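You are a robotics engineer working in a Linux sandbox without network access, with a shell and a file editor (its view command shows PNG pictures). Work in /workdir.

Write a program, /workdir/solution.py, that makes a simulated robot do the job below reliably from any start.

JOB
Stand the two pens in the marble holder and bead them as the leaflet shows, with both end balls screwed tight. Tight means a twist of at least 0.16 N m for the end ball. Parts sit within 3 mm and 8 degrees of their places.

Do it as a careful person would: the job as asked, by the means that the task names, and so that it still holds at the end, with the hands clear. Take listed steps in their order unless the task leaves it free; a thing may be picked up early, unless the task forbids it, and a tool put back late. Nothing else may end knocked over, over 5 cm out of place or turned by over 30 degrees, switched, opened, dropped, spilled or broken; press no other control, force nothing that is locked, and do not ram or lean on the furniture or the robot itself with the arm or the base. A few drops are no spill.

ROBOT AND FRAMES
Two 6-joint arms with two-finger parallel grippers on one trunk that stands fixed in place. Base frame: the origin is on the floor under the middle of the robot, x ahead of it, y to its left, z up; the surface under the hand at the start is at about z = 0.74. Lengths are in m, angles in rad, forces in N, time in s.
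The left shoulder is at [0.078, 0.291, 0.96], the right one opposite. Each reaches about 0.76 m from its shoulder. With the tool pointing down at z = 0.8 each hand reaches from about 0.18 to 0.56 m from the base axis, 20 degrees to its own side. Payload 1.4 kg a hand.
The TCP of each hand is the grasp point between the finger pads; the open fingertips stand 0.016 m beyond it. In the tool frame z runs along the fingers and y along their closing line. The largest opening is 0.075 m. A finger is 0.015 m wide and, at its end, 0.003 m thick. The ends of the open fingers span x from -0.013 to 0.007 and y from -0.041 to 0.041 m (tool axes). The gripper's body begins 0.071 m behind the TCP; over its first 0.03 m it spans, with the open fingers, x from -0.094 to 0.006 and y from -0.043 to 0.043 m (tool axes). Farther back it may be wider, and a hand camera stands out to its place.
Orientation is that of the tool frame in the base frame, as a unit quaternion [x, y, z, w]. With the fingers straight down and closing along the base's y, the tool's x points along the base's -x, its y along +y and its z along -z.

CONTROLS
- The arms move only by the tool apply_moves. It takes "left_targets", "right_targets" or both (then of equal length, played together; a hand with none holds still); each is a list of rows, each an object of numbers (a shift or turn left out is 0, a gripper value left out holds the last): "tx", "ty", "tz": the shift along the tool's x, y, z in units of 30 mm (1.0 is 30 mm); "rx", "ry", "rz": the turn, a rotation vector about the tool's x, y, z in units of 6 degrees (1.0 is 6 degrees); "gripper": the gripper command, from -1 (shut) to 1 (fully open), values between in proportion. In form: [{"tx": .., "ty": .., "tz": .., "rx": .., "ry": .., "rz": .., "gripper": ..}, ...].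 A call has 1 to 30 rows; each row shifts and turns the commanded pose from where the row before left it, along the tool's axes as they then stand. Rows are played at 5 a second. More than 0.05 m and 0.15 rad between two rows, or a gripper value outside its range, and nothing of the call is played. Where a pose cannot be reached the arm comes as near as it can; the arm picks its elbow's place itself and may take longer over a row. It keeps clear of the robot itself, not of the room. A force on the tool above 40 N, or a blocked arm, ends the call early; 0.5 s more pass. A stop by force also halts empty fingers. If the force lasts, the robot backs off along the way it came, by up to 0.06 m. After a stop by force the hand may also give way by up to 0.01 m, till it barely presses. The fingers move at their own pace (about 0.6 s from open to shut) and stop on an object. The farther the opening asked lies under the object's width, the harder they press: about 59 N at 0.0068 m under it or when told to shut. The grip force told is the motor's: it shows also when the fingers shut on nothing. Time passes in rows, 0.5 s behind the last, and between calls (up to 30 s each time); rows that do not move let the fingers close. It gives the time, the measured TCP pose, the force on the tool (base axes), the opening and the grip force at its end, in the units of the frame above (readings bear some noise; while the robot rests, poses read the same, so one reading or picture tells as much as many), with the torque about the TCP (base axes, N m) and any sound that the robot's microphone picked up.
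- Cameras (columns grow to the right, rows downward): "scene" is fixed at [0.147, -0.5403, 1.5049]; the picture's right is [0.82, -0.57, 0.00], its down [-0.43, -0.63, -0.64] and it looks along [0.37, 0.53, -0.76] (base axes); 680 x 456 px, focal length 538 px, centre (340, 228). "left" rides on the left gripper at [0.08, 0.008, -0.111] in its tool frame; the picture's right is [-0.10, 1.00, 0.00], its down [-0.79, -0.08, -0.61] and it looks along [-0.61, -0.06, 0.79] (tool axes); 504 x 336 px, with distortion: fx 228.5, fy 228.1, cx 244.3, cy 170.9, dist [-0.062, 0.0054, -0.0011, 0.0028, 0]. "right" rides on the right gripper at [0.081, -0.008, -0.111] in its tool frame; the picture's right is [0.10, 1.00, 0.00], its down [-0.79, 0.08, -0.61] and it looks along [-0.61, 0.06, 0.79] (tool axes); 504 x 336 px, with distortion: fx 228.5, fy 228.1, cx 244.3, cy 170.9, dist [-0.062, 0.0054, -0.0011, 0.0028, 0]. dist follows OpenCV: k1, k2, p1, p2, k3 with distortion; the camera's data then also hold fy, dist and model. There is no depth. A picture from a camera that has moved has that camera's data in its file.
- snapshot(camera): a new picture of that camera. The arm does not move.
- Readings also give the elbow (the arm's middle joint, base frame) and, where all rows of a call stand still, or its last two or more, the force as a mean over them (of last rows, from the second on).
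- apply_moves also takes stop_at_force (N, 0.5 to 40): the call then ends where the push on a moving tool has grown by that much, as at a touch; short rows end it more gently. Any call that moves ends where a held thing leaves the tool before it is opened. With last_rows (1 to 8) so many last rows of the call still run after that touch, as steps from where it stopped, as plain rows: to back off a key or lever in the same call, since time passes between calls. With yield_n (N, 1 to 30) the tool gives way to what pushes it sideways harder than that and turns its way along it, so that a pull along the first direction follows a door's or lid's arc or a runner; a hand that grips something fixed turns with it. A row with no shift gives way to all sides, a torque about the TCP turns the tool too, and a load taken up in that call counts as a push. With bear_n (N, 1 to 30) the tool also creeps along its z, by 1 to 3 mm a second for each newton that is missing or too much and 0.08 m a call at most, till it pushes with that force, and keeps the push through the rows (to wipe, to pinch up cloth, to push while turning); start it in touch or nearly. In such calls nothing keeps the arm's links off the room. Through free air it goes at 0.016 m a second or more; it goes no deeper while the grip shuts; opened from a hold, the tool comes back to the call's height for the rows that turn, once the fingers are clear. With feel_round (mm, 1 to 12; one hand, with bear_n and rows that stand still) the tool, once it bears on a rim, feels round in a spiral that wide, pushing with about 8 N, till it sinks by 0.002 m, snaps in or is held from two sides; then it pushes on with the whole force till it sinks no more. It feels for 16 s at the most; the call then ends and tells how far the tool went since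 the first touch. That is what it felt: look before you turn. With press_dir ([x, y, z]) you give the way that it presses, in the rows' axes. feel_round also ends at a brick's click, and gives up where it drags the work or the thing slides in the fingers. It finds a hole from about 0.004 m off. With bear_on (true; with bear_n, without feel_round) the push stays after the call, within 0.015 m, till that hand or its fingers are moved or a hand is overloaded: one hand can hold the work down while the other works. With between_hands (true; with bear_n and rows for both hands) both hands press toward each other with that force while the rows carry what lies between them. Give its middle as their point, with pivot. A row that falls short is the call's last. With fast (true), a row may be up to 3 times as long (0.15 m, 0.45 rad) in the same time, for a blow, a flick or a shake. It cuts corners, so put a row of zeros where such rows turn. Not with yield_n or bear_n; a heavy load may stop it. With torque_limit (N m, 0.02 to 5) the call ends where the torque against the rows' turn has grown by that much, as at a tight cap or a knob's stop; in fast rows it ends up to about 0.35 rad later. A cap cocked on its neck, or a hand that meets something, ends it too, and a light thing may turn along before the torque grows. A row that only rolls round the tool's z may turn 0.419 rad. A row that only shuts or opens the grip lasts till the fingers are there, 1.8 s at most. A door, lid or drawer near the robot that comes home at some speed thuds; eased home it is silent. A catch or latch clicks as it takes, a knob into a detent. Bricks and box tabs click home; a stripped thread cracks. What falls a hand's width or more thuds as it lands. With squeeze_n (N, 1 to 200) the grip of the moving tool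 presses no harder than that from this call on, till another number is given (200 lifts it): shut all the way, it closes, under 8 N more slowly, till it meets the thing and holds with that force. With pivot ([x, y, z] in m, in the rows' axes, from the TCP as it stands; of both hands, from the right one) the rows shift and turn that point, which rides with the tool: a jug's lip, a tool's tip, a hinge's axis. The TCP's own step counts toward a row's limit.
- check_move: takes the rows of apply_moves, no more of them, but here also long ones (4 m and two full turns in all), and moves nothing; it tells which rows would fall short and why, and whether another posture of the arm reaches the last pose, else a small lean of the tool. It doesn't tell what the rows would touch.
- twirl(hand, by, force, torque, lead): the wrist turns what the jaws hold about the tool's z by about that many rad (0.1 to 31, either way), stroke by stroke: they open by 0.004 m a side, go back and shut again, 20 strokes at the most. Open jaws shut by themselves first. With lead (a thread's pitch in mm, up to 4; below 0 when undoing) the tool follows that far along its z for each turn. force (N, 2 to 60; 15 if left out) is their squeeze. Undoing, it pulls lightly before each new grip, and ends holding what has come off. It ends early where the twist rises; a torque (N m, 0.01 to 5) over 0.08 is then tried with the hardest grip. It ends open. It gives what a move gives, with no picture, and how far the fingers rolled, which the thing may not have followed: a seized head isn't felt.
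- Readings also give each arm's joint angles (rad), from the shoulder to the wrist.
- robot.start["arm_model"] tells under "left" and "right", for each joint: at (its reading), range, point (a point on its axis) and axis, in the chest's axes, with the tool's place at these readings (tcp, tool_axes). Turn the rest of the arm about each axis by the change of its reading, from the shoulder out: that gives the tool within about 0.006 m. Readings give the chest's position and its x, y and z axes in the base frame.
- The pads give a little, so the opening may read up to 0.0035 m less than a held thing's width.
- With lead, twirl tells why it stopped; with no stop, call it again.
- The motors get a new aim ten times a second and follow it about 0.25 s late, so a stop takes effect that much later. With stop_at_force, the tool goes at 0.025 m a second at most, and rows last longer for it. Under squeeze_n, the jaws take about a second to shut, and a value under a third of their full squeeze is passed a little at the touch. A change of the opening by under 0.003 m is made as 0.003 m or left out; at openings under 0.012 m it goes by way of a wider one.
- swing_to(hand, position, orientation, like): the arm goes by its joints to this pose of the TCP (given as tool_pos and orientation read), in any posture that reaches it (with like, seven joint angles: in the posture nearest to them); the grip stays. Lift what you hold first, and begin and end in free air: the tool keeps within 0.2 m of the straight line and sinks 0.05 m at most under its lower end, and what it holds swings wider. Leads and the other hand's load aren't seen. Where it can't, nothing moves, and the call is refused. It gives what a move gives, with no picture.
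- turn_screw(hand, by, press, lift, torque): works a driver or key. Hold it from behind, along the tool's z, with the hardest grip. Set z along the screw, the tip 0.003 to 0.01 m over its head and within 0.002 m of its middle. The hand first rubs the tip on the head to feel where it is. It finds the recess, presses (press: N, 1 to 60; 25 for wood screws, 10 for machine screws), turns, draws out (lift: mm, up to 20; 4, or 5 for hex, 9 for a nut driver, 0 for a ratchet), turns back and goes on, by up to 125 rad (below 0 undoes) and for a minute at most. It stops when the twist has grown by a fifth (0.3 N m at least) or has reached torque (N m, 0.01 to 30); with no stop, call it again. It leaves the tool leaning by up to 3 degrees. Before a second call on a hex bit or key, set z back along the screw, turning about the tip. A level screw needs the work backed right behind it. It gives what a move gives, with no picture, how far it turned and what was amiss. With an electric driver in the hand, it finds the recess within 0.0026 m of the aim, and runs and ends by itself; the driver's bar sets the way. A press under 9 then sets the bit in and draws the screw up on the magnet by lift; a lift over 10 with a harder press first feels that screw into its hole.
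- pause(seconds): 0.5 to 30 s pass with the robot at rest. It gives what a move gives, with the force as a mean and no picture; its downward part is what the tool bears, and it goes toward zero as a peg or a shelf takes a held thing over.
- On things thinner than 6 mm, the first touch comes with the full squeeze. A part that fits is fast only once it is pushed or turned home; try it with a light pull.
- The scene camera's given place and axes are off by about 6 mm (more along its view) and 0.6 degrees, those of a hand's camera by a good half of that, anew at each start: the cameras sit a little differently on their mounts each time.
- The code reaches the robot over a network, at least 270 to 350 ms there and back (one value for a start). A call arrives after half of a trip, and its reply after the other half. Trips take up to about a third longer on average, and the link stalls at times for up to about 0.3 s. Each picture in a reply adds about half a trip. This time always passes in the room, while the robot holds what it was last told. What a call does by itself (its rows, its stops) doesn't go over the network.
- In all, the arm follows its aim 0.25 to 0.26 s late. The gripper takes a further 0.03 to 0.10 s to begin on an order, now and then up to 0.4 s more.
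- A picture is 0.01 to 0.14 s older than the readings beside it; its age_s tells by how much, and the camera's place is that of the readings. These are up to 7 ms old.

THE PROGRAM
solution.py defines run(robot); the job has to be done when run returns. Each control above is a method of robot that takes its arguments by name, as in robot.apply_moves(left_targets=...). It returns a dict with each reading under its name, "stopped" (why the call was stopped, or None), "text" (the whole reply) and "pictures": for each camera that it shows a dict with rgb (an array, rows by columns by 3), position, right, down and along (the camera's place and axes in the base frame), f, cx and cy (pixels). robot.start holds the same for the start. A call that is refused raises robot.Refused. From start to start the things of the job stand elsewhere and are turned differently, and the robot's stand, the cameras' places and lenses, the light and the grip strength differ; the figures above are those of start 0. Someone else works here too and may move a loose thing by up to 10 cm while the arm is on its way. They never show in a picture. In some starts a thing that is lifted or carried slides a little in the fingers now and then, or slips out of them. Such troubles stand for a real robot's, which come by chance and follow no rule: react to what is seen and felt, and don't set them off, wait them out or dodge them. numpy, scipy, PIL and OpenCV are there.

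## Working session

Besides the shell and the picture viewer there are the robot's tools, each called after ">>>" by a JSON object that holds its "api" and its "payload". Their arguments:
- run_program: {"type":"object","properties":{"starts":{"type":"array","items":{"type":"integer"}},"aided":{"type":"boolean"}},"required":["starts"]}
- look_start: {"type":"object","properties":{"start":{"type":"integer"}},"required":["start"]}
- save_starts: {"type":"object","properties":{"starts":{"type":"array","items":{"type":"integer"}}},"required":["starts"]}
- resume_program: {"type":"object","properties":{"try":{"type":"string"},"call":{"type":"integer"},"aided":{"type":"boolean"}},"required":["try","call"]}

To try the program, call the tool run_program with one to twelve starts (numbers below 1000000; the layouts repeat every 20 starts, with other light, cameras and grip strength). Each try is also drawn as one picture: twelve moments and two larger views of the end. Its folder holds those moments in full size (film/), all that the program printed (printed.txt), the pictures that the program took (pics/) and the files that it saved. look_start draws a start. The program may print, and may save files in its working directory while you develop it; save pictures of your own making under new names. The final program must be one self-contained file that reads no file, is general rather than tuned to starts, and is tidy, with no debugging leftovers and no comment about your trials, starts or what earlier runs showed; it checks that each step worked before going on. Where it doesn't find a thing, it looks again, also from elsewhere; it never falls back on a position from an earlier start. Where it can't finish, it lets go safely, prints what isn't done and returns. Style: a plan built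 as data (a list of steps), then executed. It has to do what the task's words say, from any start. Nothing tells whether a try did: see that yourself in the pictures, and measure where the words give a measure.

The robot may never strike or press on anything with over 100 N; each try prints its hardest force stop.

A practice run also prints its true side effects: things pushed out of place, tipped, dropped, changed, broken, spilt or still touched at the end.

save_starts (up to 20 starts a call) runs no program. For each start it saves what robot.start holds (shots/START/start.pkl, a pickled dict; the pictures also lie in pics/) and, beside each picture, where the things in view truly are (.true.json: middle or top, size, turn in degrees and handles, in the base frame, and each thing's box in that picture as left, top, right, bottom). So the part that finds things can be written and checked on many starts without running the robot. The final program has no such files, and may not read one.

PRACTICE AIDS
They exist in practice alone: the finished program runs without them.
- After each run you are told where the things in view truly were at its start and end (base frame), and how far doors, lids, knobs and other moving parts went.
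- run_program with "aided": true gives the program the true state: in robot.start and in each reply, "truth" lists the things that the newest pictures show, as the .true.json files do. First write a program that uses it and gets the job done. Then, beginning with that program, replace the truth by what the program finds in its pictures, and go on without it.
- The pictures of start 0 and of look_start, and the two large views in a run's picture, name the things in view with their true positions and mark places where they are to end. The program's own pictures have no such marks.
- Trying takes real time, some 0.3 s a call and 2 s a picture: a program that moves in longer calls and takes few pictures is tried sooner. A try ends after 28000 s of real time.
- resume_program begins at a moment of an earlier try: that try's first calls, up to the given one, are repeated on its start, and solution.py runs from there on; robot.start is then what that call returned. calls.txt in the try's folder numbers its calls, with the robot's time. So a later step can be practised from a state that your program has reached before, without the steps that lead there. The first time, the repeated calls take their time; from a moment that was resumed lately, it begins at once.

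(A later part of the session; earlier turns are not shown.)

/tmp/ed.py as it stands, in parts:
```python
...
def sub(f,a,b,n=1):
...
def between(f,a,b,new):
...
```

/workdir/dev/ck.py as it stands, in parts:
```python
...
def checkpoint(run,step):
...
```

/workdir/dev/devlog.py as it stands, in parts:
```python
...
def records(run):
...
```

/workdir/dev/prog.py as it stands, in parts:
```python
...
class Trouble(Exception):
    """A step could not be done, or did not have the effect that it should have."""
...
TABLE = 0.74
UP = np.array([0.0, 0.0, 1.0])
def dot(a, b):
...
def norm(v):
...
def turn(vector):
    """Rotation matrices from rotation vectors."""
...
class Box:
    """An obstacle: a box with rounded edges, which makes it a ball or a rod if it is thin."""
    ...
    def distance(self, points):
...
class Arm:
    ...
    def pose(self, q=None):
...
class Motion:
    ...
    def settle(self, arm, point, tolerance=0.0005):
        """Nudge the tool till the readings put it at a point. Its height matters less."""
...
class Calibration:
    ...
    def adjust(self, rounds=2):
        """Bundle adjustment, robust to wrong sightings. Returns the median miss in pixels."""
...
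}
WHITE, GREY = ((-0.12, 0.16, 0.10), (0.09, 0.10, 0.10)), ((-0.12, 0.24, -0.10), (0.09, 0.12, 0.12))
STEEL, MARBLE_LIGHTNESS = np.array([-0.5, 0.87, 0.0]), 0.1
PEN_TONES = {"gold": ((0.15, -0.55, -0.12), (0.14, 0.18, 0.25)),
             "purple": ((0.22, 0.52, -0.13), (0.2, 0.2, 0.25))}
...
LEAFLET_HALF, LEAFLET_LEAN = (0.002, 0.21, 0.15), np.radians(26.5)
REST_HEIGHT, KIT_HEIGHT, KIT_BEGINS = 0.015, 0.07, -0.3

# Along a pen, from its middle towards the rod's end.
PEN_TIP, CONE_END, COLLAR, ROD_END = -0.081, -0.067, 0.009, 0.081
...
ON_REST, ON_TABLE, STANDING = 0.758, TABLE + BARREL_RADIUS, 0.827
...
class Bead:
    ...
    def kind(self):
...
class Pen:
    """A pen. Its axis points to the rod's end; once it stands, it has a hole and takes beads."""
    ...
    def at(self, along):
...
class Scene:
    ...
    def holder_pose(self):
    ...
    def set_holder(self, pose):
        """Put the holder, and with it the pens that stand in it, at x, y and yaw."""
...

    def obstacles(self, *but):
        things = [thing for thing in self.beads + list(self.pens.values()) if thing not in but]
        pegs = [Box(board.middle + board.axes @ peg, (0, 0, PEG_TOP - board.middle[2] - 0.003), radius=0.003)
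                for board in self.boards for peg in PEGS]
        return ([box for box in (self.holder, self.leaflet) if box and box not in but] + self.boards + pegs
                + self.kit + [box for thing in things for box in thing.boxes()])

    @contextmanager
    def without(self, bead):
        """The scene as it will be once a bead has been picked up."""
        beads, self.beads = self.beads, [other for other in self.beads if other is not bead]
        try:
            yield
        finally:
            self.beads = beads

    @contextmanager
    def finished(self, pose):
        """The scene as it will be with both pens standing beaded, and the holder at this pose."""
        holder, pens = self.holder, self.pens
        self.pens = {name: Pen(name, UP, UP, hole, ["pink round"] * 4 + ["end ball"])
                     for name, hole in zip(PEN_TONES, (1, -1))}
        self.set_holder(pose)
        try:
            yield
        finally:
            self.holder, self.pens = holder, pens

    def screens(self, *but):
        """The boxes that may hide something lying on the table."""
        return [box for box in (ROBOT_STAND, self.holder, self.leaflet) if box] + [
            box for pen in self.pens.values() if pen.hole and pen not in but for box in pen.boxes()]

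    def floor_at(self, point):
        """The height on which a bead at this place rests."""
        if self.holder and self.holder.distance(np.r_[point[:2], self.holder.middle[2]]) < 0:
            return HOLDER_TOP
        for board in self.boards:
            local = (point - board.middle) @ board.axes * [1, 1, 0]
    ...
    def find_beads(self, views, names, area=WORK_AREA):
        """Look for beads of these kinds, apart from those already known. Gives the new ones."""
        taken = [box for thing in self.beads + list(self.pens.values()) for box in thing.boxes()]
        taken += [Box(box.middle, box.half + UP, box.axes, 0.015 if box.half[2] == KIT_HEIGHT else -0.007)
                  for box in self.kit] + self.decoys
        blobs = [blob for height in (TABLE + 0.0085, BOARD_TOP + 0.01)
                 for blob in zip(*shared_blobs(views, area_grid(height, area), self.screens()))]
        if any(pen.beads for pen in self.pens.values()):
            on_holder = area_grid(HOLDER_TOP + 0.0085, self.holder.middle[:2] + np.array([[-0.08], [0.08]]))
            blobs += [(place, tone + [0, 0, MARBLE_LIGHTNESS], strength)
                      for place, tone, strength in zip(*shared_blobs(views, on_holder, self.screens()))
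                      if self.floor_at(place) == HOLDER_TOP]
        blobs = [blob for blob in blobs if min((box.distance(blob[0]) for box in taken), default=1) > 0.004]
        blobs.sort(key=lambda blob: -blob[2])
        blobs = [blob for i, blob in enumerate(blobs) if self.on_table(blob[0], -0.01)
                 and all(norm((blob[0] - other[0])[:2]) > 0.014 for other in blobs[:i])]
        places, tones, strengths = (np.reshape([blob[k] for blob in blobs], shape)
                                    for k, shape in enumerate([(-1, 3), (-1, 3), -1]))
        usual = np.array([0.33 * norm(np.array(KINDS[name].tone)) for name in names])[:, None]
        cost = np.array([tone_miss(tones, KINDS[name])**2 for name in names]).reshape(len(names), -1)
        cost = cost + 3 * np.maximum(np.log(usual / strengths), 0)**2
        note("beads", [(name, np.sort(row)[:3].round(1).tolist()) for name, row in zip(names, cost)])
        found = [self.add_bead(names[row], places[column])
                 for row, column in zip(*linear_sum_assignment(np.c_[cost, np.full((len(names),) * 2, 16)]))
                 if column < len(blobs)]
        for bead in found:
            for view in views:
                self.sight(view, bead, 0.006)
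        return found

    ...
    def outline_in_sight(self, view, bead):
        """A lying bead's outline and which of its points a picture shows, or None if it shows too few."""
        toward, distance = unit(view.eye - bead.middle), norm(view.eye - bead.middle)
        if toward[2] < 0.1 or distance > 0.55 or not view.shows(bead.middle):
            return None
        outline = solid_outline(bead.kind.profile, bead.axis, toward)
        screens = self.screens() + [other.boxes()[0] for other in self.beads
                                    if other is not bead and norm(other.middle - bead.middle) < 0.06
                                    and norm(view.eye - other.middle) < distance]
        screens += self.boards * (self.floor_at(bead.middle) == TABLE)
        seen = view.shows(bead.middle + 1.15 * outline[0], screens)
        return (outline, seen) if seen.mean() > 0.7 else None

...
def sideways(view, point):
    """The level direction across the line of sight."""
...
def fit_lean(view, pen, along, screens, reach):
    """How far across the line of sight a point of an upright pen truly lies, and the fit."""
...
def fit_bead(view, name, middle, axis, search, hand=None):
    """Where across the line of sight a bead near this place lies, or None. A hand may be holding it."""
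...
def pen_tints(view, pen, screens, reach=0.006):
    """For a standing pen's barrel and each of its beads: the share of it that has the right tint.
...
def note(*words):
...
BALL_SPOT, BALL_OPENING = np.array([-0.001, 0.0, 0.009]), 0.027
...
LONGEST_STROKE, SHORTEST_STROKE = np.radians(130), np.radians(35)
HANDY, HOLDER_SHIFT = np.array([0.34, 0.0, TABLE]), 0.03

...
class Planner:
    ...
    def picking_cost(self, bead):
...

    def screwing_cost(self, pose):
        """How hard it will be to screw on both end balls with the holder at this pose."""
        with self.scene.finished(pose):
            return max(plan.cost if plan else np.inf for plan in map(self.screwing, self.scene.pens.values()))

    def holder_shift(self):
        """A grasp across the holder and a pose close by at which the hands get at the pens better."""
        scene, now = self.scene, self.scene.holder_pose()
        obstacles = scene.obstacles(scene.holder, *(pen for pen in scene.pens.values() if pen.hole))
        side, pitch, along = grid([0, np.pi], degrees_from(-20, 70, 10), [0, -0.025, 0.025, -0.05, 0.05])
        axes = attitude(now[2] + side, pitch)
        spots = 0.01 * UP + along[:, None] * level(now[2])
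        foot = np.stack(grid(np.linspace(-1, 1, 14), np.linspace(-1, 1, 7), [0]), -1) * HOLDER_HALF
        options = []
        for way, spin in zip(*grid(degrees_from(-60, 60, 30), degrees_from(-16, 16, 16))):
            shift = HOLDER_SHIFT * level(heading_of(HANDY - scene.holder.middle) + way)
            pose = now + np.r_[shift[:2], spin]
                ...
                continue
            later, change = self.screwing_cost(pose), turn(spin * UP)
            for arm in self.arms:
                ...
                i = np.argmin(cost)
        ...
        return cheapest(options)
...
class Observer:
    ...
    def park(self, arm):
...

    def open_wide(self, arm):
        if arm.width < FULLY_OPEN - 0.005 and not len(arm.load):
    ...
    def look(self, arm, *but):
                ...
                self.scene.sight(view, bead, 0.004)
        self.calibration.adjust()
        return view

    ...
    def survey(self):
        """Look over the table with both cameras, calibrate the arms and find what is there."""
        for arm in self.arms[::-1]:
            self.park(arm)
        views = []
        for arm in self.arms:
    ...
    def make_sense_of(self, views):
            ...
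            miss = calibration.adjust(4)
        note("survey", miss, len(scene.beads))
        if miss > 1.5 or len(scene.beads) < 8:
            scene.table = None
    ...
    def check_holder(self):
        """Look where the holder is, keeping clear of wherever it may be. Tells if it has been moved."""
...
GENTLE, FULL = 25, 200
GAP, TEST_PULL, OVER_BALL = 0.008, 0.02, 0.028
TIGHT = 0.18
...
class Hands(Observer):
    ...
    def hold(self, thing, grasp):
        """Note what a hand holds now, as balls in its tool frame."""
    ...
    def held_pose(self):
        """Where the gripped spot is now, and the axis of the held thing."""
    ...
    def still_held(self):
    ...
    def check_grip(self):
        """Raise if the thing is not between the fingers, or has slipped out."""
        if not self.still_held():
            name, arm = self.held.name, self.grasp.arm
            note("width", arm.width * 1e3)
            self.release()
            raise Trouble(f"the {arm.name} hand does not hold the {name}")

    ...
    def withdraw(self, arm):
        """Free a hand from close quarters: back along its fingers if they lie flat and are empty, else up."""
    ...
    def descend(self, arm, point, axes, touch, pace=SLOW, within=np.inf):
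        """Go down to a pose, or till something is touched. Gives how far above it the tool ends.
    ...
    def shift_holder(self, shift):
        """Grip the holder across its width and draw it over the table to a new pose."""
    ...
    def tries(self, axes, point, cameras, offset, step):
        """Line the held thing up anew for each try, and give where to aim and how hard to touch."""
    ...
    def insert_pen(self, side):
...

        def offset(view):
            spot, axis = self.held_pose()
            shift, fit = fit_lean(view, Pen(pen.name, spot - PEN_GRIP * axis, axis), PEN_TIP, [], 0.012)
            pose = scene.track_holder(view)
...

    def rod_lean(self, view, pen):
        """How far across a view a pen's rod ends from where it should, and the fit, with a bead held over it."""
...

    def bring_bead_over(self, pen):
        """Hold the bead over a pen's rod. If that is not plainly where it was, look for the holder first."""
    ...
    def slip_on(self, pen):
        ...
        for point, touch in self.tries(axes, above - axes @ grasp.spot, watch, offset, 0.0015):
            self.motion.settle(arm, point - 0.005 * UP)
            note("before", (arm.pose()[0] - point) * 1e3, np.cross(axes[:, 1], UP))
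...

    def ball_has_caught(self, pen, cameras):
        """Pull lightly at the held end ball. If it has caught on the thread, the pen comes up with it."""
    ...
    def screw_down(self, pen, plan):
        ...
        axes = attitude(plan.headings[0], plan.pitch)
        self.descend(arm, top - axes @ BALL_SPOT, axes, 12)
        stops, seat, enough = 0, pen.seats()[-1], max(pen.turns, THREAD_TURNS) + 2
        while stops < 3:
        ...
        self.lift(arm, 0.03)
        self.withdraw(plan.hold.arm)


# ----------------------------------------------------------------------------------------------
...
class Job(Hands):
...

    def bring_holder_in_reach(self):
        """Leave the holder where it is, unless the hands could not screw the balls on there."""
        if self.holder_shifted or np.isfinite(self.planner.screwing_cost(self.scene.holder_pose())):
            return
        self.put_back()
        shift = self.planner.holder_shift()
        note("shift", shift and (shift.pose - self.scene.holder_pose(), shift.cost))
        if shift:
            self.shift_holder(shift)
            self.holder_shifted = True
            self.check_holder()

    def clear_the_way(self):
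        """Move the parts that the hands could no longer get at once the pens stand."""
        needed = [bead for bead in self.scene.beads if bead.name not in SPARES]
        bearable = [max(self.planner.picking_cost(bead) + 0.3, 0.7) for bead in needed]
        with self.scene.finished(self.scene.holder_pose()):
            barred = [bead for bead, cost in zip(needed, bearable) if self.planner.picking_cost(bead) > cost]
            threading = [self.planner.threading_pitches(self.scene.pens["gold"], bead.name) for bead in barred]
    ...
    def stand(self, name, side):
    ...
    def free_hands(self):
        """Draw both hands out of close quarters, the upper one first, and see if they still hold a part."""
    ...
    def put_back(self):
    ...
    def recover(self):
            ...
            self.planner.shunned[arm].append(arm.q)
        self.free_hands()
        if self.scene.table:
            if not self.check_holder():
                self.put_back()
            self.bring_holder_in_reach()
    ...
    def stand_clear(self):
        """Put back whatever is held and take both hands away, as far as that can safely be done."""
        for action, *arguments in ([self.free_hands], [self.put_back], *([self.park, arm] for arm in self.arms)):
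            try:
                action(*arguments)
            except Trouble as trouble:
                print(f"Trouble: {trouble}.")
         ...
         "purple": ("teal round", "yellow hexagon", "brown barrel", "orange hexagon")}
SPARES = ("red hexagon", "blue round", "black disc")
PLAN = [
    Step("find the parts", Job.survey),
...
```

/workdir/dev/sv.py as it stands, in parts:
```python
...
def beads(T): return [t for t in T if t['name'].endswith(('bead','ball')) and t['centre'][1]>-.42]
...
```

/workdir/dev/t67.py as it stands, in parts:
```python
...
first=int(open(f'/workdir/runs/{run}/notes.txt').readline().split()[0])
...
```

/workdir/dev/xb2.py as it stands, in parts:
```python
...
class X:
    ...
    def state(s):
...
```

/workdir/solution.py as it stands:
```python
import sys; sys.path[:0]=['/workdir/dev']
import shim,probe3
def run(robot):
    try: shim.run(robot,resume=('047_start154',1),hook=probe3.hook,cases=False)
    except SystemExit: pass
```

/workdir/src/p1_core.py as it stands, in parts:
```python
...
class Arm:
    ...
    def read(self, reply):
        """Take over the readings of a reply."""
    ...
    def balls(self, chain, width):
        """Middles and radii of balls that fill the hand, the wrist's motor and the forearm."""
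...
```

```bash
cd /workdir/dev; python3 - <<'E'
from ed import *
# ---- scene
sub('p4','''WHITE, GREY = ((''','''SPARES = ("red hexagon", "blue round", "black disc")
WHITE, GREY = ((''')
sub('p8','''SPARES = ("red hexagon", "blue round", "black disc")
''','')
between('p4','''    @contextmanager
    def finished(self, pose):''','''    def screens(self, *but):''','''    @contextmanager
    def holder_at(self, pose, finished=False):
        """The scene as it will be with the holder at this pose, and with both pens beaded if finished."""
        holder, pens = self.holder, self.pens
        self.pens = {name: replace(pen) for name, pen in pens.items()}
        for name, hole in zip(PEN_TONES, (1, -1)) if finished else ():
            self.pens[name] = Pen(name, UP, UP, hole, ["pink round"] * 4 + ["end ball"])
        self.set_holder(pose)
        try:
            yield
        finally:
            self.holder, self.pens = holder, pens

    def needed_beads(self):
        return [bead for bead in self.beads if bead.name not in SPARES]

    def drop_doubles(self, bead):
        """Forget the beads that would overlap this one."""
        for other in [other for other in self.beads if other is not bead and norm(other.middle - bead.middle) < OVERLAP]:
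            note("double", other.name, "of", bead.name)
            self.beads.remove(other)
            other.mark.sightings.clear()

''')
sub('p4','''REST_HEIGHT, KIT_HEIGHT, KIT_BEGINS = 0.015, 0.07, -0.3
''','''REST_HEIGHT, KIT_HEIGHT, KIT_BEGINS = 0.015, 0.07, -0.3
OVERLAP = 0.013
''')
sub('p4',"all(norm((blob[0] - other[0])[:2]) > 0.014 for other in blobs[:i])","all(norm((blob[0] - other[0])[:2]) > 0.017 for other in blobs[:i])")
sub('p4',"""if other is not bead and norm(other.middle - bead.middle) < 0.06
""","""if OVERLAP < norm(other.middle - bead.middle) < 0.06
""")
# ---- looking
sub('p6','''        note("survey", miss, len(scene.beads))
''','''        for bead in sorted(scene.beads, key=lambda bead: -len(bead.mark.sightings)):
            if bead in scene.beads:
                scene.drop_doubles(bead)
        note("survey", miss, len(scene.beads), [len(bead.mark.sightings) for bead in scene.beads])
''')
sub('p6','''        self.calibration.adjust()
        note("examined"''','''        scene.drop_doubles(bead)
        self.calibration.adjust()
        note("examined"''')
sub('p6','''    def open_wide(self, arm):''','''    def park_both(self):
        """Park the upper hand first. If the other one is in its way, park that one first."""
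        upper, lower = sorted(self.arms, key=lambda arm: -arm.pose()[0][2])
        with suppress(Trouble):
            self.park(upper)
        self.park(lower)
        self.park(upper)

    def open_wide(self, arm):''')
sub('p6','''        for arm in self.arms[::-1]:
            self.park(arm)
''','''        self.park_both()
''')
# ---- planner
between('p5','''    def screwing_cost(self, pose):''','''    def holder_shift(self):''','''    def hardship(self, pose):
        """How hard it will be, with the holder at this pose, to take the beads near it and screw the balls on."""
        near = [bead for bead in self.scene.needed_beads() if self.scene.holder.distance(bead.middle) < 0.09]
        with self.scene.holder_at(pose):
            costs = [self.picking_cost(bead) for bead in near]
        with self.scene.holder_at(pose, finished=True):
            costs += [plan.cost / 2 if plan else np.inf for plan in map(self.screwing, self.scene.pens.values())]
        return np.minimum(costs, HOPELESS).sum()

''')
sub('p5',"later, change = self.screwing_cost(pose), turn(spin * UP)","later, change = self.hardship(pose), turn(spin * UP)")
sub('p5',"HANDY, HOLDER_SHIFT = np.array([0.34, 0.0, TABLE]), 0.03","HANDY, HOLDER_SHIFT, HOPELESS = np.array([0.34, 0.0, TABLE]), 0.03, 20")
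# ---- job
between('p8','''    def bring_holder_in_reach(self):''','''        bearable = [''','''    def bring_holder_in_reach(self):
        """Leave the holder where it is, unless the job cannot be done with it there."""
        now = self.planner.hardship(self.scene.holder_pose())
        note("hardship", now)
        if self.holder_shifted or now < HOPELESS:
            return
        self.put_back()
        shift = self.planner.holder_shift()
        note("shift", shift and (shift.pose - self.scene.holder_pose(), shift.cost))
        if shift and shift.cost < now - HOPELESS / 2:
            self.shift_holder(shift)
            self.holder_shifted = True
            self.check_holder()

    def clear_the_way(self):
        """Move the parts that the hands could no longer get at once the pens stand."""
        needed = self.scene.needed_beads()
''')
sub('p8',"with self.scene.finished(self.scene.holder_pose()):","with self.scene.holder_at(self.scene.holder_pose(), finished=True):")
sub('p8','''        self.free_hands()
        if self.scene.table:
''','''        self.free_hands()
        self.park_both()
        if self.scene.table:
''')
sub('p8','''        for action, *arguments in ([self.free_hands], [self.put_back], *([self.park, arm] for arm in self.arms)):
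            try:
                action(*arguments)
''','''        for action in (self.free_hands, self.put_back, self.park_both):
            try:
                action()
''')
# ---- hands
sub('p7',"GAP, TEST_PULL, OVER_BALL = 0.008, 0.02, 0.028","GAP, TEST_SHIFT, TEST_PULL, OVER_BALL = 0.008, 0.005, 0.02, 0.028")
between('p7','''    def rod_lean(self, view, pen):''','''    def bring_bead_over(self, pen):''','''    def rod_lean(self, view, pen, along=ROD_END):
        """How far across a view a point of a pen's rod lies from where it should, and the fit."""
        screens = self.scene.screens(pen) + [Box(self.held_pose()[0], (0, 0, 0), radius=0.8 * self.held.kind.foot)]
        shift, fit = fit_lean(view, pen, along, screens, 0.009)
        note("rod", view.arm.name, shift * 1e3, fit, pen_tints(view, pen, screens))
        return shift, 0 if (pen_tints(view, pen, screens) < 0.4).all() else fit

    def rod_offset(self, view, pen, along=ROD_END):
        """How far across a view a point of a pen's rod lies from the held bead, or None."""
        middle = fit_bead(view, self.held.name, *self.held_pose(), 0.004, self.grasp.arm)
        shift, fit = self.rod_lean(view, pen, along)
        if middle is None or fit < 0.2:
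            return None
        return dot(pen.at(along) - middle, sideways(view, middle)) + shift

''')
between('p7','''
        def offset(view):
            middle = fit_bead(view, name, *self.held_pose(), 0.004, arm)''','''            self.motion.settle(arm, point - 0.005 * UP)''','''        has_caught = self.ball_has_caught if name == "end ball" else self.bead_has_caught
        for point, touch in self.tries(axes, above - axes @ grasp.spot, watch,
                                       lambda view: self.rod_offset(view, pen), 0.0015):
''')
sub('p7','''            if not self.still_held():
                break
            if self.ball_has_caught(pen, watch) if name == "end ball" else short < depth - 0.007:
                break
''','''            if not self.still_held() or has_caught(pen, watch):
                break
''')
sub('p7','''    def ball_has_caught(self, pen, cameras):''','''    def bead_has_caught(self, pen, cameras):
        """Move the lowered bead a little aside. If it is on the rod, the pen leans along with it."""
        arm, spot = self.grasp.arm, self.held_pose()[0]
        tcp, axes = arm.pose()
        along = spot[2] - STANDING
        if along - self.held.kind.foot > ROD_END - 0.007:
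            return False
        note("unmoved", *[np.float64(self.rod_offset(view, pen, along)) * 1e3 for view in map(self.snap, cameras)])
        self.motion.settle(arm, tcp + np.copysign(TEST_SHIFT, dot(pen.middle - spot, axes[:, 1])) * axes[:, 1], 0.001)
        offsets = [self.rod_offset(view, pen, along) for view in map(self.snap, cameras)]
        note("moved", *[np.float64(offset) * 1e3 for offset in offsets], (arm.pose()[0] - tcp) @ axes * 1e3, arm.force)
        self.motion.settle(arm, tcp, 0.001)
        return offsets[0] is not None and abs(offsets[0]) < TEST_SHIFT / 2

    def ball_has_caught(self, pen, cameras):''')
sub('p7','''        self.descend(arm, top - axes @ BALL_SPOT, axes, 12)
''','''        if self.descend(arm, top - axes @ BALL_SPOT, axes, 12) > 0.005:
            raise Trouble("the fingers met something on the way down")
''')
sub('p7','''        self.withdraw(plan.hold.arm)''','''        self.withdraw(plan.hold.arm)
        with suppress(Trouble):
            self.park_both()''')
E
grep -n "finished(\|screwing_cost" *.py ../src/*.py | grep -v "^prog.py" | cut -c1-120; cat go.sh; cat final.py; sed -n 387,400p ../runs/047_start142/notes.txt >/dev/null; grep -n "^6[34][0-9] " ../runs/047_start142/notes.txt | cut -c1-150; python3 t67.py 047_start142 636 646 | cut -c1-220
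```

```text
prog045.py:1094:    def finished(self, pose):
prog045.py:1712:    def screwing_cost(self, pose):
prog045.py:1714:        with self.scene.finished(pose):
prog045.py:1733:            later, change = self.screwing_cost(pose), turn(spin * UP)
prog045.py:2435:        if self.holder_shifted or np.isfinite(self.planner.screwing_cost(self.scene.holder_pose())):
prog045.py:2447:        with self.scene.finished(self.scene.holder_pose()):
t40.py:5:print(RUNS[5],S.holder_pose(),P.screwing_cost(S.holder_pose()))
t40.py:6:sh=P.holder_shift(); print(sh and (sh.pose-S.holder_pose(),sh.cost,sh.grasp.arm.name,sh.grasp.axes[:,2],sh.gras
t40.py:9:    with S.finished(S.holder_pose()):
t58.py:6:    with S.finished(S.holder_pose()):
t66.py:8:    print(d,way,[round(P.screwing_cost(now+np.r_[shift[:2],np.radians(s)]),1) for s in (-12,0,12,22)],flush=Tru
t76.py:8:with S.finished(S.holder_pose()):
#!/bin/bash
# builds the program; go.sh [arguments for shim.run]
cd /workdir/dev; python3 -c "import build; build.module()" || exit 1
cat > /workdir/solution.py <<F
import sys; sys.path[:0]=['/workdir/dev']
import shim
def run(robot): shim.run(robot,$1)
F
"builds the self-contained solution.py: the sources without their notes"
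import ast,build
src=build.source(); lines=src.split('\n'); drop=set()
for node in ast.walk(ast.parse(src)):
    if isinstance(node,ast.Expr) and isinstance(node.value,ast.Call) and getattr(node.value.func,'id','')=='note': drop|=set(range(node.lineno-1,node.end_lineno))
    if isinstance(node,ast.FunctionDef) and node.name=='note': drop|=set(range(node.lineno-3,node.end_lineno))
out='\n'.join(l for i,l in enumerate(lines) if i not in drop)
tree=ast.parse(out); assert 'note(' not in out.replace('note_mount(','')
# names that are set or imported but never used
used={n.id for n in ast.walk(tree) if isinstance(n,ast.Name) and isinstance(n.ctx,ast.Load)}|{n.attr for n in ast.walk(tree) if isinstance(n,ast.Attribute) and isinstance(n.ctx,ast.Load)}
for n in ast.walk(tree):
    if isinstance(n,(ast.FunctionDef,ast.ClassDef)) and n.name not in used and not n.name.startswith('__') and n.name!='run': print('unused def',n.name)
    if isinstance(n,ast.alias) and (n.asname or n.name) not in used: print('unused import',n.name)
    if isinstance(n,ast.Attribute) and isinstance(n.ctx,ast.Store) and n.attr not in used: print('unused attr',n.attr)
    if isinstance(n,ast.FunctionDef):
        loads={m.id for m in ast.walk(n) if isinstance(m,ast.Name) and isinstance(m.ctx,ast.Load)}
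        for m in ast.walk(n):
            name=m.id if isinstance(m,ast.Name) and isinstance(m.ctx,ast.Store) else m.arg if isinstance(m,ast.arg) else None
            if name and name not in loads and not name.startswith('_') and name!='self': print('unused in',n.name,name)
for n in tree.body:
    for m in ast.walk(n) if isinstance(n,ast.Assign) else ():
        if isinstance(m,ast.Name) and isinstance(m.ctx,ast.Store) and m.id not in used and m.id!='_': print('unused const',m.id)
import builtins
stored={n.id for n in ast.walk(tree) if isinstance(n,ast.Name) and isinstance(n.ctx,ast.Store)}|{n.arg for n in ast.walk(tree) if isinstance(n,ast.arg)}|{n.name for n in ast.walk(tree) if isinstance(n,(ast.FunctionDef,ast.ClassDef,ast.ExceptHandler))}|{n.asname or n.name for n in ast.walk(tree) if isinstance(n,ast.alias)}
print('undefined',{n.id for n in ast.walk(tree) if isinstance(n,ast.Name)}-stored-set(dir(builtins)))
print('lines',out.count('\n'),'long',[i+1 for i,l in enumerate(out.split('\n')) if len(l)>120])
open('/workdir/solution.py','w').write(out)
342:635 1159 bead end ball left 1 0.688 1 [-0.2 1 -1.3]
343:637 1163 bead end ball left 1 0.706 0.969 [-1.1 -1.1 0.2]
344:639 1167 bead end ball left 1 0.681 1 [0.335 0.222 0.503]
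345:639 1167 ball at [439.8 11.8 913.3] [-0 1.6 -0.4]
346:640 1169 stopped stopped in row 2 (left hand): the force on the tool changed by as much as was asked (hand on the other arm); the commanded pose n
347:641 1170 stopped stopped in row 2 (left hand): the force on the tool changed by as much as was asked (hand on the other arm); the commanded pose n
348:642 1172 stopped stopped in row 2 (left hand): the force on the tool changed by as much as was asked (hand on the other arm); the commanded pose n
349:645 1177 stopped stopped in row 3 (left hand): the force on the tool passed its limit at 41 N (the readings are from after the stop) (hand on the 
350:645 1177 PRINT Trouble: the left arm stopped in row 3 (left hand): the force on the tool passed its limit at 41 N (the readin
351:645 1177 STEP tighten gold
636 left 10 cmd [ 5.5 -8.4 -4.7] [450.6  22.8 950.5] [1.4, -0.5, -1.6] None  [ 0.59  0.5   0.    1.35  0.78  1.42 -0.33]
638 left 11 cmd [ 0.6 -8.6 -0. ] [445.5  17.6 950.8] [-0.7, 1.9, 0.2] None  [0.7  0.59 0.   1.2  0.97 1.92 0.64]
640 left 4 cmd [14.7 -0.1 24.6] [444.9  17.4 946.2] [3.0, -2.8, 1.8] 12 stopped in row 2 (left hand):  [0.7  0.59 0.   1.22 0.95 1.91 0.64]
641 left 4 cmd [11.6  0.4 21.1] [444.8  18.  944.9] [-2.0, 3.2, -1.1] 12 stopped in row 2 (left hand):  [0.7  0.59 0.   1.22 0.95 1.91 0.64]
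642 left 4 cmd [10.8 -0.2 20. ] [444.2  17.5 946.3] [2.3, -0.3, 1.5] 12 stopped in row 2 (left hand):  [0.7  0.58 0.   1.22 0.95 1.92 0.64]
643 left 4 cmd [11.1  0.2 21.5] [439.8  13.5 935.3] [6.8, 1.8, 29.2] None  [0.69 0.57 0.   1.28 0.89 1.86 0.64]
644 left 3 cmd [ 2.   5.3 14.2] [438.5  10.3 925.4] [0.2, 3.1, 35.2] None  [0.68 0.58 0.   1.31 0.86 1.8  0.64]
645 left 3 cmd [-3.9  8.8  6.5] [436.8  11.5 929.8] [-2.2, 3.0, 12.4] None stopped in row 3 (left hand):  [0.66 0.56 0.   1.31 0.87 1.75 0.66]
```

```bash
cd /workdir/dev; cat > t78.py <<'E'
"modelled gap between the arms (true and read) at calls of a run"
from ck import *
run,step,a,b=sys.argv[1],*map(int,sys.argv[2:5])
job,n=checkpoint(run,step); run=os.path.basename(glob.glob('/workdir/runs/'+run+'*')[0]); L,R=job.arms
first=int(open(f'/workdir/runs/{run}/notes.txt').readline().split()[0])
for i,(nm,k,r) in enumerate(records(run)):
    if not isinstance(r,str) and nm not in('snapshot','check_move'):
        for x in job.arms: x.read(r)
        if a<=i+first<=b:
            o=[]
            for f in('true_chain','chain'):
                m,ra=L.balls(getattr(L,f)(L.q),L.width); t,rt=R.balls(getattr(R,f)(R.q),R.width); g=norm(m[:,None]-t)-ra[:,None]-rt
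                o+=[round(g.min()*1e3,1),[int(x) for x in np.unravel_index(np.argmin(g),g.shape)]]
            print(i+first,o,str(r.get('stopped'))[-90:-50])
E
python3 t78.py 047_start142 17 636 646; python3 t78.py 046_start128 19 1197 1204
```

```text
636 [np.float64(23.4), [0, 17], np.float64(30.1), [2, 17]] 
638 [np.float64(-10.7), [50, 51], np.float64(-6.2), [50, 51]] 
640 [np.float64(-12.8), [50, 51], np.float64(-7.1), [50, 51]] he other arm); the commanded pose now li
641 [np.float64(-13.9), [50, 51], np.float64(-8.0), [50, 51]] he other arm); the commanded pose now li
642 [np.float64(-13.1), [50, 51], np.float64(-7.7), [50, 51]] he other arm); the commanded pose now li
643 [np.float64(-17.0), [50, 51], np.float64(-10.3), [50, 51]] 
644 [np.float64(-20.0), [50, 51], np.float64(-11.1), [50, 51]] 
645 [np.float64(-12.6), [50, 51], np.float64(-6.3), [50, 51]] e from after the stop) (hand on the othe
646 [np.float64(-12.4), [50, 51], np.float64(-6.4), [50, 51]] Traceback (most recent call last):
  File "/workdir/dev/t78.py", line 4, in <module>
    job,n=checkpoint(run,step); run=os.path.basename(glob.glob('/workdir/runs/'+run+'*')[0]); L,R=job.arms
          ~~~~~~~~~~^^^^^^^^^^
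  File "/workdir/dev/ck.py", line 7, in checkpoint
    return pickle.load(open(f'/workdir/runs/{run}/step{step:02d}.pk','rb'))
                       ~~~~^^^^^^^^^^^^^^^^^^^^^^^^^^^^^^^^^^^^^^^^^^^^^^^
FileNotFoundError: [Errno 2] No such file or directory: '/workdir/runs/046_start128/step19.pk'
```

```bash
cd /workdir/dev; cat > probe4.py <<'E'
"forces a miss on each bead's first try, and logs what the check says"
import numpy as np,prog
NUDGES=list(prog.NUDGES); caught=prog.Job.bead_has_caught; state={}
def checked(s,pen,cameras):
    said=caught(s,pen,cameras); forced=state.pop('forced',False)
    prog.note('CAUGHT',int(said),'forced' if forced else 'free',s.held.name,np.degrees(np.arcsin(s.grasp.arm.pose()[1][2,0])))
    if forced: prog.NUDGES[0]=(0,0)
    return said and not forced
prog.Job.bead_has_caught=checked
def hook(job,step):
    prog.NUDGES[:]=NUDGES; state.clear()
    if 7<=step<=15: prog.NUDGES.insert(0,(7.5*(-1)**step,0)); state['forced']=True
E
./go.sh "last=99,hook=__import__('probe4').hook"; cat ../solution.py
```

```text
import sys; sys.path[:0]=['/workdir/dev']
import shim
def run(robot): shim.run(robot,last=99,hook=__import__('probe4').hook)
```

>>> {"api": "run_program", "payload": {"starts": [165,176,173,162], "aided": true}}

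```text
start 165: the program ran to its end; ended at 1524 s after 800 calls; force stops 0; side effects: none; picture: runs/049_start165/film.png
truly, at the start (base frame, m): marble pen holder middle [0.501, -0.267, 0.768], turned -37.0 degrees; beadable pen middle [0.375, 0.088, 0.758], turned 180.0 degrees; round bead middle [0.616, -0.143, 0.748], turned 125.0 degrees; disc bead middle [0.51, 0.271, 0.759], turned -85.0 degrees; melon bead middle [0.284, -0.12, 0.748], turned 59.0 degrees; disc bead middle [0.367, -0.092, 0.759], turned -91.0 degrees; round bead middle [0.47, 0.251, 0.758], turned 41.0 degrees; beadable pen middle [0.429, 0.088, 0.758], turned 0.0 degrees; round bead middle [0.596, 0.155, 0.748], turned 102.0 degrees; hexagon bead middle [0.444, -0.038, 0.748], turned -112.0 degrees; barrel bead middle [0.564, 0.298, 0.758], turned -65.0 degrees; hexagon bead middle [0.272, -0.137, 0.749], turned 69.0 degrees; end ball middle [0.669, 0.263, 0.749], turned -33.0 degrees; end ball middle [0.298, -0.077, 0.749], turned 105.0 degrees; spare bead middle [0.456, 0.21, 0.763], turned -85.0 degrees; pen rest middle [0.402, 0.117, 0.747], turned -91.0 degrees
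truly, at the end (base frame, m): marble pen holder middle [0.483, -0.262, 0.768], turned -22.0 degrees; beadable pen middle [0.45, -0.248, 0.827], turned -76.0 degrees; round bead middle [0.451, -0.247, 0.844], turned 54.0 degrees; disc bead middle [0.426, -0.195, 0.744], turned 175.0 degrees; melon bead middle [0.452, -0.247, 0.868], turned 77.0 degrees; disc bead middle [0.451, -0.247, 0.856], turned 3.0 degrees; round bead middle [0.451, -0.247, 0.884], turned 54.0 degrees; beadable pen middle [0.516, -0.275, 0.827], turned -63.0 degrees; round bead middle [0.596, 0.155, 0.748], turned 102.0 degrees; hexagon bead middle [0.444, -0.038, 0.748], turned -112.0 degrees; barrel bead middle [0.565, 0.297, 0.758], turned -65.0 degrees; hexagon bead middle [0.272, -0.137, 0.749], turned 69.0 degrees; end ball middle [0.669, 0.263, 0.749], turned -33.0 degrees; end ball middle [0.298, -0.077, 0.749], turned 105.0 degrees; letter tile middle [0.332, -0.44, 0.769], turned -90.0 degrees; letter tile middle [0.378, -0.44, 0.769], turned -90.0 degrees
Trouble: the fingers met something on the way down.
Trouble: the fingers met something on the way down.
Trouble: the pink round is not on the gold pen.
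Trouble: it is nowhere to be seen.
Trouble: it is nowhere to be seen.
Trouble: it is nowhere to be seen.
Not done: thread bead 5 of the gold pen (pink round); thread bead 1 of the purple pen (tea

start 176: the program ran to its end; ended at 3048 s after 1745 calls; force stops 0; side effects: none; picture: runs/049_start176/film.png
truly, at the start (base frame, m): marble pen holder middle [0.572, 0.026, 0.768], turned -92.0 degrees; beadable pen middle [0.393, 0.059, 0.758], turned -179.0 degrees; round bead middle [0.346, -0.01, 0.748], turned -81.0 degrees; disc bead middle [0.489, 0.273, 0.759], turned -91.0 degrees; melon bead middle [0.624, 0.127, 0.748], turned -147.0 degrees; disc bead middle [0.445, -0.091, 0.759], turned -94.0 degrees; round bead middle [0.527, 0.282, 0.758], turned 160.0 degrees; beadable pen middle [0.447, 0.059, 0.758], turned 1.0 degrees; round bead middle [0.332, 0.18, 0.748], turned -27.0 degrees; hexagon bead middle [0.378, -0.052, 0.748], turned -80.0 degrees; barrel bead middle [0.478, 0.159, 0.748], turned 45.0 degrees; hexagon bead middle [0.445, -0.233, 0.748], turned -169.0 degrees; end ball middle [0.436, 0.329, 0.749], turned 74.0 degrees; end ball middle [0.636, 0.032, 0.749], turned -165.0 degrees; letter tile middle [0.382, -0.44, 0.769], turned -90.0 degrees; spare bead middle [0.428, 0.218, 0.763], turned -91.0 degrees
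truly, at the end (base frame, m): marble pen holder middle [0.551, 0.008, 0.768], turned -64.0 degrees; beadable pen middle [0.536, 0.041, 0.827], turned -67.0 degrees; round bead middle [0.537, 0.04, 0.844], turned 11.0 degrees; disc bead middle [0.537, 0.041, 0.88], turned -49.0 degrees; melon bead middle [0.537, 0.041, 0.868], turned -143.0 degrees; disc bead middle [0.537, 0.041, 0.856], turned -23.0 degrees; round bead middle [0.538, 0.041, 0.892], turned -154.0 degrees; beadable pen middle [0.567, -0.025, 0.827], turned -60.0 degrees; round bead middle [0.568, -0.026, 0.844], turned -138.0 degrees; hexagon bead middle [0.568, -0.026, 0.86], turned -41.0 degrees; barrel bead middle [0.568, -0.026, 0.876], turned 55.0 degrees; hexagon bead middle [0.568, -0.026, 0.892], turned 22.0 degrees; end ball middle [0.568, -0.027, 0.909], turned 22.0 degrees; end ball middle [0.537, 0.041, 0.909], turned 163.0 degrees; letter tile middle [0.382, -0.44, 0.769], turned -90.0 degrees; letter tile middle [0.428, -0.44, 0.769], turned -90.0 degrees
Trouble: the left arm cannot reach along the line.
Trouble: the end ball is out of reach.
Trouble: the end ball is out of reach.
Trouble: the end ball is out of reach.
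Trouble: the left arm cannot reach along the line.
Trouble: the left hand missed the purple pen's end ball.
Trouble: the left arm cannot reach along the line.
Trouble: the left hand missed the purple pen's end ball.
Both pens stand beaded in the holder, with their end balls tight.

start 173: the program ran to its end; ended at 2383 s after 1389 calls; force stops 0; side effects: none; picture: runs/049_start173/film.png
truly, at the start (base frame, m): marble pen holder middle [0.452, 0.067, 0.768], turned 178.0 degrees; beadable pen middle [0.293, 0.059, 0.758], turned -179.0 degrees; round bead middle [0.232, 0.106, 0.748], turned -140.0 degrees; disc bead middle [0.383, 0.243, 0.759], turned -86.0 degrees; melon bead middle [0.427, -0.222, 0.748], turned -156.0 degrees; disc bead middle [0.305, -0.103, 0.759], turned -91.0 degrees; round bead middle [0.539, 0.241, 0.748], turned 119.0 degrees; beadable pen middle [0.347, 0.059, 0.758], turned 1.0 degrees; round bead middle [0.511, 0.158, 0.748], turned -41.0 degrees; hexagon bead middle [0.501, -0.177, 0.758], turned 87.0 degrees; barrel bead middle [0.227, 0.269, 0.748], turned -106.0 degrees; hexagon bead middle [0.259, -0.052, 0.748], turned -8.0 degrees; end ball middle [0.405, 0.307, 0.749], turned -155.0 degrees; end ball middle [0.397, -0.006, 0.749], turned 166.0 degrees; bead board middle [0.394, -0.133, 0.751], turned -91.0 degrees; pen rest middle [0.32, 0.088, 0.747], turned -90.0 degrees
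truly, at the end (base frame, m): marble pen holder middle [0.452, 0.068, 0.768], turned 178.0 degrees; beadable pen middle [0.417, 0.069, 0.827], turned 0.0 degrees; round bead middle [0.417, 0.069, 0.892], turned -79.0 degrees; disc bead middle [0.417, 0.069, 0.856], turned -45.0 degrees; melon bead middle [0.417, 0.069, 0.868], turned -77.0 degrees; disc bead middle [0.418, 0.069, 0.88], turned -4.0 degrees; round bead middle [0.417, 0.069, 0.844], turned 88.0 degrees; beadable pen middle [0.488, 0.066, 0.827], turned -53.0 degrees; round bead middle [0.488, 0.066, 0.844], turned -9.0 degrees; hexagon bead middle [0.488, 0.066, 0.86], turned -175.0 degrees; barrel bead middle [0.488, 0.066, 0.876], turned 175.0 degrees; hexagon bead middle [0.488, 0.066, 0.892], turned 68.0 degrees; end ball middle [0.488, 0.065, 0.909], turned 142.0 degrees; end ball middle [0.418, 0.068, 0.909], turned 98.0 degrees; letter tile middle [0.282, -0.44, 0.769], turned -90.0 degrees; letter tile middle [0.328, -0.44, 0.769], turned -90.0 degrees
Trouble: the target is not where it was.
Both pens stand beaded in the holder, with their end balls tight.

start 162: the program ran to its end; ended at 2200 s after 1214 calls; force stops 0; side effects: none; picture: runs/049_start162/film.png
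truly, at the start (base frame, m): marble pen holder middle [0.446, -0.008, 0.768], turned -56.0 degrees; beadable pen middle [0.213, 0.014, 0.758], turned 173.0 degrees; round bead middle [0.395, -0.191, 0.758], turned 79.0 degrees; disc bead middle [0.299, 0.244, 0.759], turned -89.0 degrees; melon bead middle [0.328, -0.277, 0.748], turned 38.0 degrees; disc bead middle [0.198, -0.154, 0.759], turned -87.0 degrees; round bead middle [0.481, 0.111, 0.748], turned 39.0 degrees; beadable pen middle [0.267, 0.007, 0.758], turned -6.0 degrees; round bead middle [0.203, 0.238, 0.748], turned -104.0 degrees; hexagon bead middle [0.419, -0.273, 0.748], turned 58.0 degrees; barrel bead middle [0.336, 0.119, 0.748], turned -174.0 degrees; hexagon bead middle [0.257, -0.173, 0.758], turned -90.0 degrees; end ball middle [0.416, 0.181, 0.759], turned 121.0 degrees; end ball middle [0.332, -0.084, 0.749], turned 70.0 degrees; bead board middle [0.33, 0.217, 0.751], turned -89.0 degrees; spare bead middle [0.24, 0.187, 0.763], turned -89.0 degrees
truly, at the end (base frame, m): marble pen holder middle [0.447, -0.008, 0.768], turned -56.0 degrees; beadable pen middle [0.427, 0.023, 0.827], turned 9.0 degrees; disc bead middle [0.427, 0.023, 0.88], turned -64.0 degrees; melon bead middle [0.427, 0.023, 0.868], turned 116.0 degrees; disc bead middle [0.427, 0.023, 0.856], turned -48.0 degrees; round bead middle [0.427, 0.023, 0.844], turned 73.0 degrees; beadable pen middle [0.468, -0.037, 0.827], turned 1.0 degrees; round bead middle [0.469, -0.037, 0.844], turned -174.0 degrees; hexagon bead middle [0.47, -0.037, 0.86], turned 156.0 degrees; barrel bead middle [0.47, -0.037, 0.876], turned -135.0 degrees; hexagon bead middle [0.47, -0.037, 0.892], turned -156.0 degrees; end ball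 middle [0.471, -0.037, 0.909], turned 64.0 degrees; letter tile middle [0.324, -0.49, 0.769], turned -90.0 degrees; letter tile middle [0.37, -0.49, 0.769], turned -90.0 degrees; tile holder middle [0.325, -0.49, 0.751], turned -90.0 degrees; letter tile middle [0.416, -0.49, 0.769], turned -90.0 degrees
Trouble: the teal round is out of reach.
Both pens stand beaded in the holder, with their end balls tight.
```

```bash
cd /workdir/dev; for s in 165 176 173 162; do echo == $s; grep -E " (unmoved|moved|CAUGHT|lowered) " ../runs/049_start$s/notes.txt | awk '{ if($3=="lowered") printf "%s low %s | ",$1,$4; else if($3=="unmoved") printf "un %s %s | ",$4,$5; else if($3=="moved") printf "mv %s %s y%s | ",$4,$5,$7; else print $4,$5,$6,$7,$8}'; done
```

```text
== 165
195 low 0.824 | un -1.99 9.76 | mv 3.07 3.75 y-5.5 | 0 forced pink round -15
210 low 0.859 | un -0.201 -0.831 | mv 0.398 -1.54 y-3.8 | 1 free pink round -14.7
259 low 0.358 | un 0.938 nan | mv 3.84 nan y-4.8 | 0 forced white disc -15.3
280 low 28.8 | 0 free white disc -15.1
289 low 1.19 | un -0.235 -1.81 | mv 0.229 nan y-4.6 | 1 free white disc -15
329 low 1.36 | un 0.505 9.12 | mv -3.52 11.8 y4.7 | 0 forced green melon -14.9
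347 low 0.245 | un 0.107 -0.993 | mv 0.439 -1.32 y-4.4 | 1 free green melon -14.6
431 low 0.532 | un 5.16 nan | mv 4.48 nan y-5 | 0 forced white disc -4.79
446 low 0.124 | un 0.498 nan | mv -2.47 nan y4.9 | 1 free white disc -5.35
543 low 0.507 | un -1.01 7.8 | mv -5.9 11 y4.7 | 0 forced pink round -50
561 low 1.97 | un 0.141 -0.666 | mv 0.22 -0.433 y-3 | 1 free pink round -49.5
== 176
190 low 0.0703 | un 2.16 -9.24 | mv -2.49 -6.94 y5.4 | 1 forced pink round -35.1
215 low 1.49 | un -0.683 0.0632 | mv 0.308 -0.192 y-5.2 | 1 free pink round -35
259 low 1.26 | un -0.137 nan | mv -3.55 nan y5.2 | 0 forced white disc -35
281 low 0.973 | un -0.557 -0.487 | mv -1.01 nan y4.5 | 1 free white disc -35
332 low 1.09 | un 1.52 -9.88 | mv 5.16 -11.7 y-5 | 0 forced green melon -34.7
352 low -0.339 | un 0.0493 -1.14 | mv -0.66 -0.255 y4.8 | 1 free green melon -34.6
396 low 25.8 | 0 forced white disc -35.3
406 low 0.369 | un -1.95 0.401 | mv 0.476 -0.244 y-4.6 | 1 free white disc -35.4
451 low 0.963 | un 1.44 -10.2 | mv 5.04 -13.1 y-5.5 | 0 forced pink round -34.9
471 low 23.2 | 0 free pink round -35
481 low -0.127 | un -0.0456 0.296 | mv -0.544 0.182 y4.1 | 1 free pink round -35.1
530 low 26.8 | 0 forced teal round -45.2
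537 low 1.56 | un 0.446 nan | mv 0.485 nan y4.1 | 1 free teal round -45.4
587 low 0.758 | un 0.171 -10 | mv 3.88 -12 y-5.2 | 0 forced yellow hexagon -45.4
609 low 31.2 | 0 free yellow hexagon -44.6
622 low 1.23 | un -0.0907 0.643 | mv -0.217 0.917 y4.4 | 1 free yellow hexagon -45.4
673 low 21.8 | 0 forced brown barrel -44.7
680 low 1.94 | un -0.0278 -0.354 | mv 0.282 -0.221 y-5 | 1 free brown barrel -45.1
720 low 22 | 0 forced orange hexagon -50.2
733 low 17.7 | 0 free orange hexagon -50.4
744 low 20.7 | 0 free orange hexagon -50.5
762 low 20.7 | 0 free orange hexagon -50.2
776 low -0.702 | un nan 1.51 | mv nan 0.678 y-5 | 0 free orange hexagon -50.1
795 low 1.61 | un nan 1.82 | mv nan 1.55 y-5.5 | 0 free orange hexagon -50.4
815 low -2.23 | un nan 0.616 | mv nan 1.47 y5.1 | 0 free orange hexagon -50.8
846 low 2.84 | un nan nan | mv nan nan y-4.2 | 0 free orange hexagon -50.4
934 low 1.16 | un -0.0986 2.72 | mv -0.65 2.85 y5 | 1 free orange hexagon -45.2
1021 low 1.45 | 1257 low 8.54 | 1271 low 3.52 | == 173
184 low 0.711 | un 1.23 -9.83 | mv -2.38 -6.64 y5 | 1 forced pink round -15.1
202 low 1.66 | un 0.175 0.503 | mv 0.512 0.341 y-5 | 1 free pink round -15.1
251 low 0.501 | un -1.7 nan | mv 4.74 nan y-5.4 | 0 forced white disc -14.4
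269 low 30.4 | 0 free white disc -14.9
285 low 1.4 | un 0.637 nan | mv -0.149 nan y5 | 1 free white disc -14.1
332 low 26.5 | 0 forced green melon -24.9
342 low 27.5 | 0 free green melon -25.1
354 low 1.07 | un 0.188 0.402 | mv -0.321 0.174 y5.3 | 1 free green melon -24.8
402 low 1.13 | un 0.321 nan | mv -3.83 nan y5.1 | 0 forced white disc -15
417 low 1.03 | un -0.352 nan | mv 0.259 nan y-4.7 | 1 free white disc -15
461 low -0.224 | un 0.366 -8.98 | mv 3.66 -10.7 y-4.5 | 0 forced pink round -14.6
484 low 0.721 | un 0.964 0.263 | mv -0.268 1.12 y5.7 | 1 free pink round -15
534 low 16.6 | un -2.82 9.94 | mv 1.12 8.55 y-5.2 | 1 forced teal round -20.2
555 low 1.34 | un -0.293 0.501 | mv 0.189 -0.643 y-5.2 | 1 free teal round -20.4
604 low 1.34 | un -1.29 8.01 | mv 0.532 7.24 y-4.9 | 1 forced yellow hexagon -35.1
625 low 28.4 | 0 free yellow hexagon -36
636 low 29.9 | 0 free yellow hexagon -34.8
650 low 0.79 | un -0.723 -1.99 | mv -0.042 -2.71 y-5.1 | 1 free yellow hexagon -35
693 low -0.0487 | un 0.0549 -9.54 | mv nan -8.19 y5.4 | 0 forced brown barrel -44.8
716 low 27.2 | 0 free brown barrel -47.5
728 low 0.317 | un -1.24 0.388 | mv 0.966 0.798 y-4.4 | 1 free brown barrel -44.7
778 low 23.1 | 0 forced orange hexagon -20
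788 low 24.6 | 0 free orange hexagon -20
804 low 23.4 | 0 free orange hexagon -20.2
812 low 23.6 | 0 free orange hexagon -20.1
822 low 22.3 | 0 free orange hexagon -20.5
830 low 23.3 | 0 free orange hexagon -19.9
842 low 22.2 | 0 free orange hexagon -19.9
848 low 20.9 | 0 free orange hexagon -20.3
854 low 0.0113 | un -0.0686 1.7 | mv 1.22 0.891 y-4.6 | 1 free orange hexagon -20.1
899 low 8.49 | 909 low 9.41 | 925 low 3.29 | 1142 low 10.8 | 1156 low 9.99 | 1174 low 3.23 | == 162
139 low 1.02 | un 1.6 -9.91 | mv -3.08 -9.63 y4.9 | 0 forced pink round -20.2
155 low 0.944 | un 0.474 -0.356 | mv -0.0223 0.699 y5.1 | 1 free pink round -19.9
201 low 1.17 | un -6.08 9.73 | mv 6.17 5.72 y-4.9 | 0 forced white disc -50.1
220 low -1.66 | un 0.0768 0.0691 | mv -0.535 0.447 y4.2 | 1 free white disc -50.5
272 low 24 | 0 forced green melon -20.5
286 low 9.4 | un -0.187 0.221 | mv 0.199 -0.27 y-4.6 | 1 free green melon -20.5
337 low 1.38 | un -5.94 nan | mv 0.167 8.39 y-5.3 | 1 forced white disc -20.2
357 low 0.626 | un 0.00633 0.519 | mv -0.0994 0.849 y5.1 | 1 free white disc -19.8
411 low 22 | 0 forced pink round -19.7
424 low 17.7 | 0 free pink round -19.6
431 low 17.8 | 0 free pink round -19.9
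447 low 0.907 | un 0.363 -0.505 | mv 0.968 -0.658 y-4.9 | 1 free pink round -19.7
527 low 27.7 | 0 forced teal round -19.8
540 low 24.6 | 0 free teal round -19.9
550 low -0.515 | un 0.199 0.833 | mv -0.824 1.24 y4.6 | 1 free teal round -20
594 low 1.28 | un -2.11 11.5 | mv 1.38 9.2 y-5.2 | 1 forced yellow hexagon -20.3
618 low -0.0477 | un 0.449 1.08 | mv 0.226 0.859 y-4.3 | 1 free yellow hexagon -20.4
669 low 2.42 | un 1.09 -10.1 | mv -2.68 -8.06 y5 | 0 forced brown barrel -19.9
687 low 0.941 | un -0.276 0.852 | mv 0.123 1.22 y-4.9 | 1 free brown barrel -20.6
729 low 24.5 | 0 forced orange hexagon -20.2
739 low 23.3 | 0 free orange hexagon -20.6
749 low 21.7 | 0 free orange hexagon -20.1
758 low 1.81 | un -0.00579 -0.555 | mv 0.854 -1.15 y-4.8 | 1 free orange hexagon -20.2
809 low 5.25 | 1016 low 2.4 | 
```

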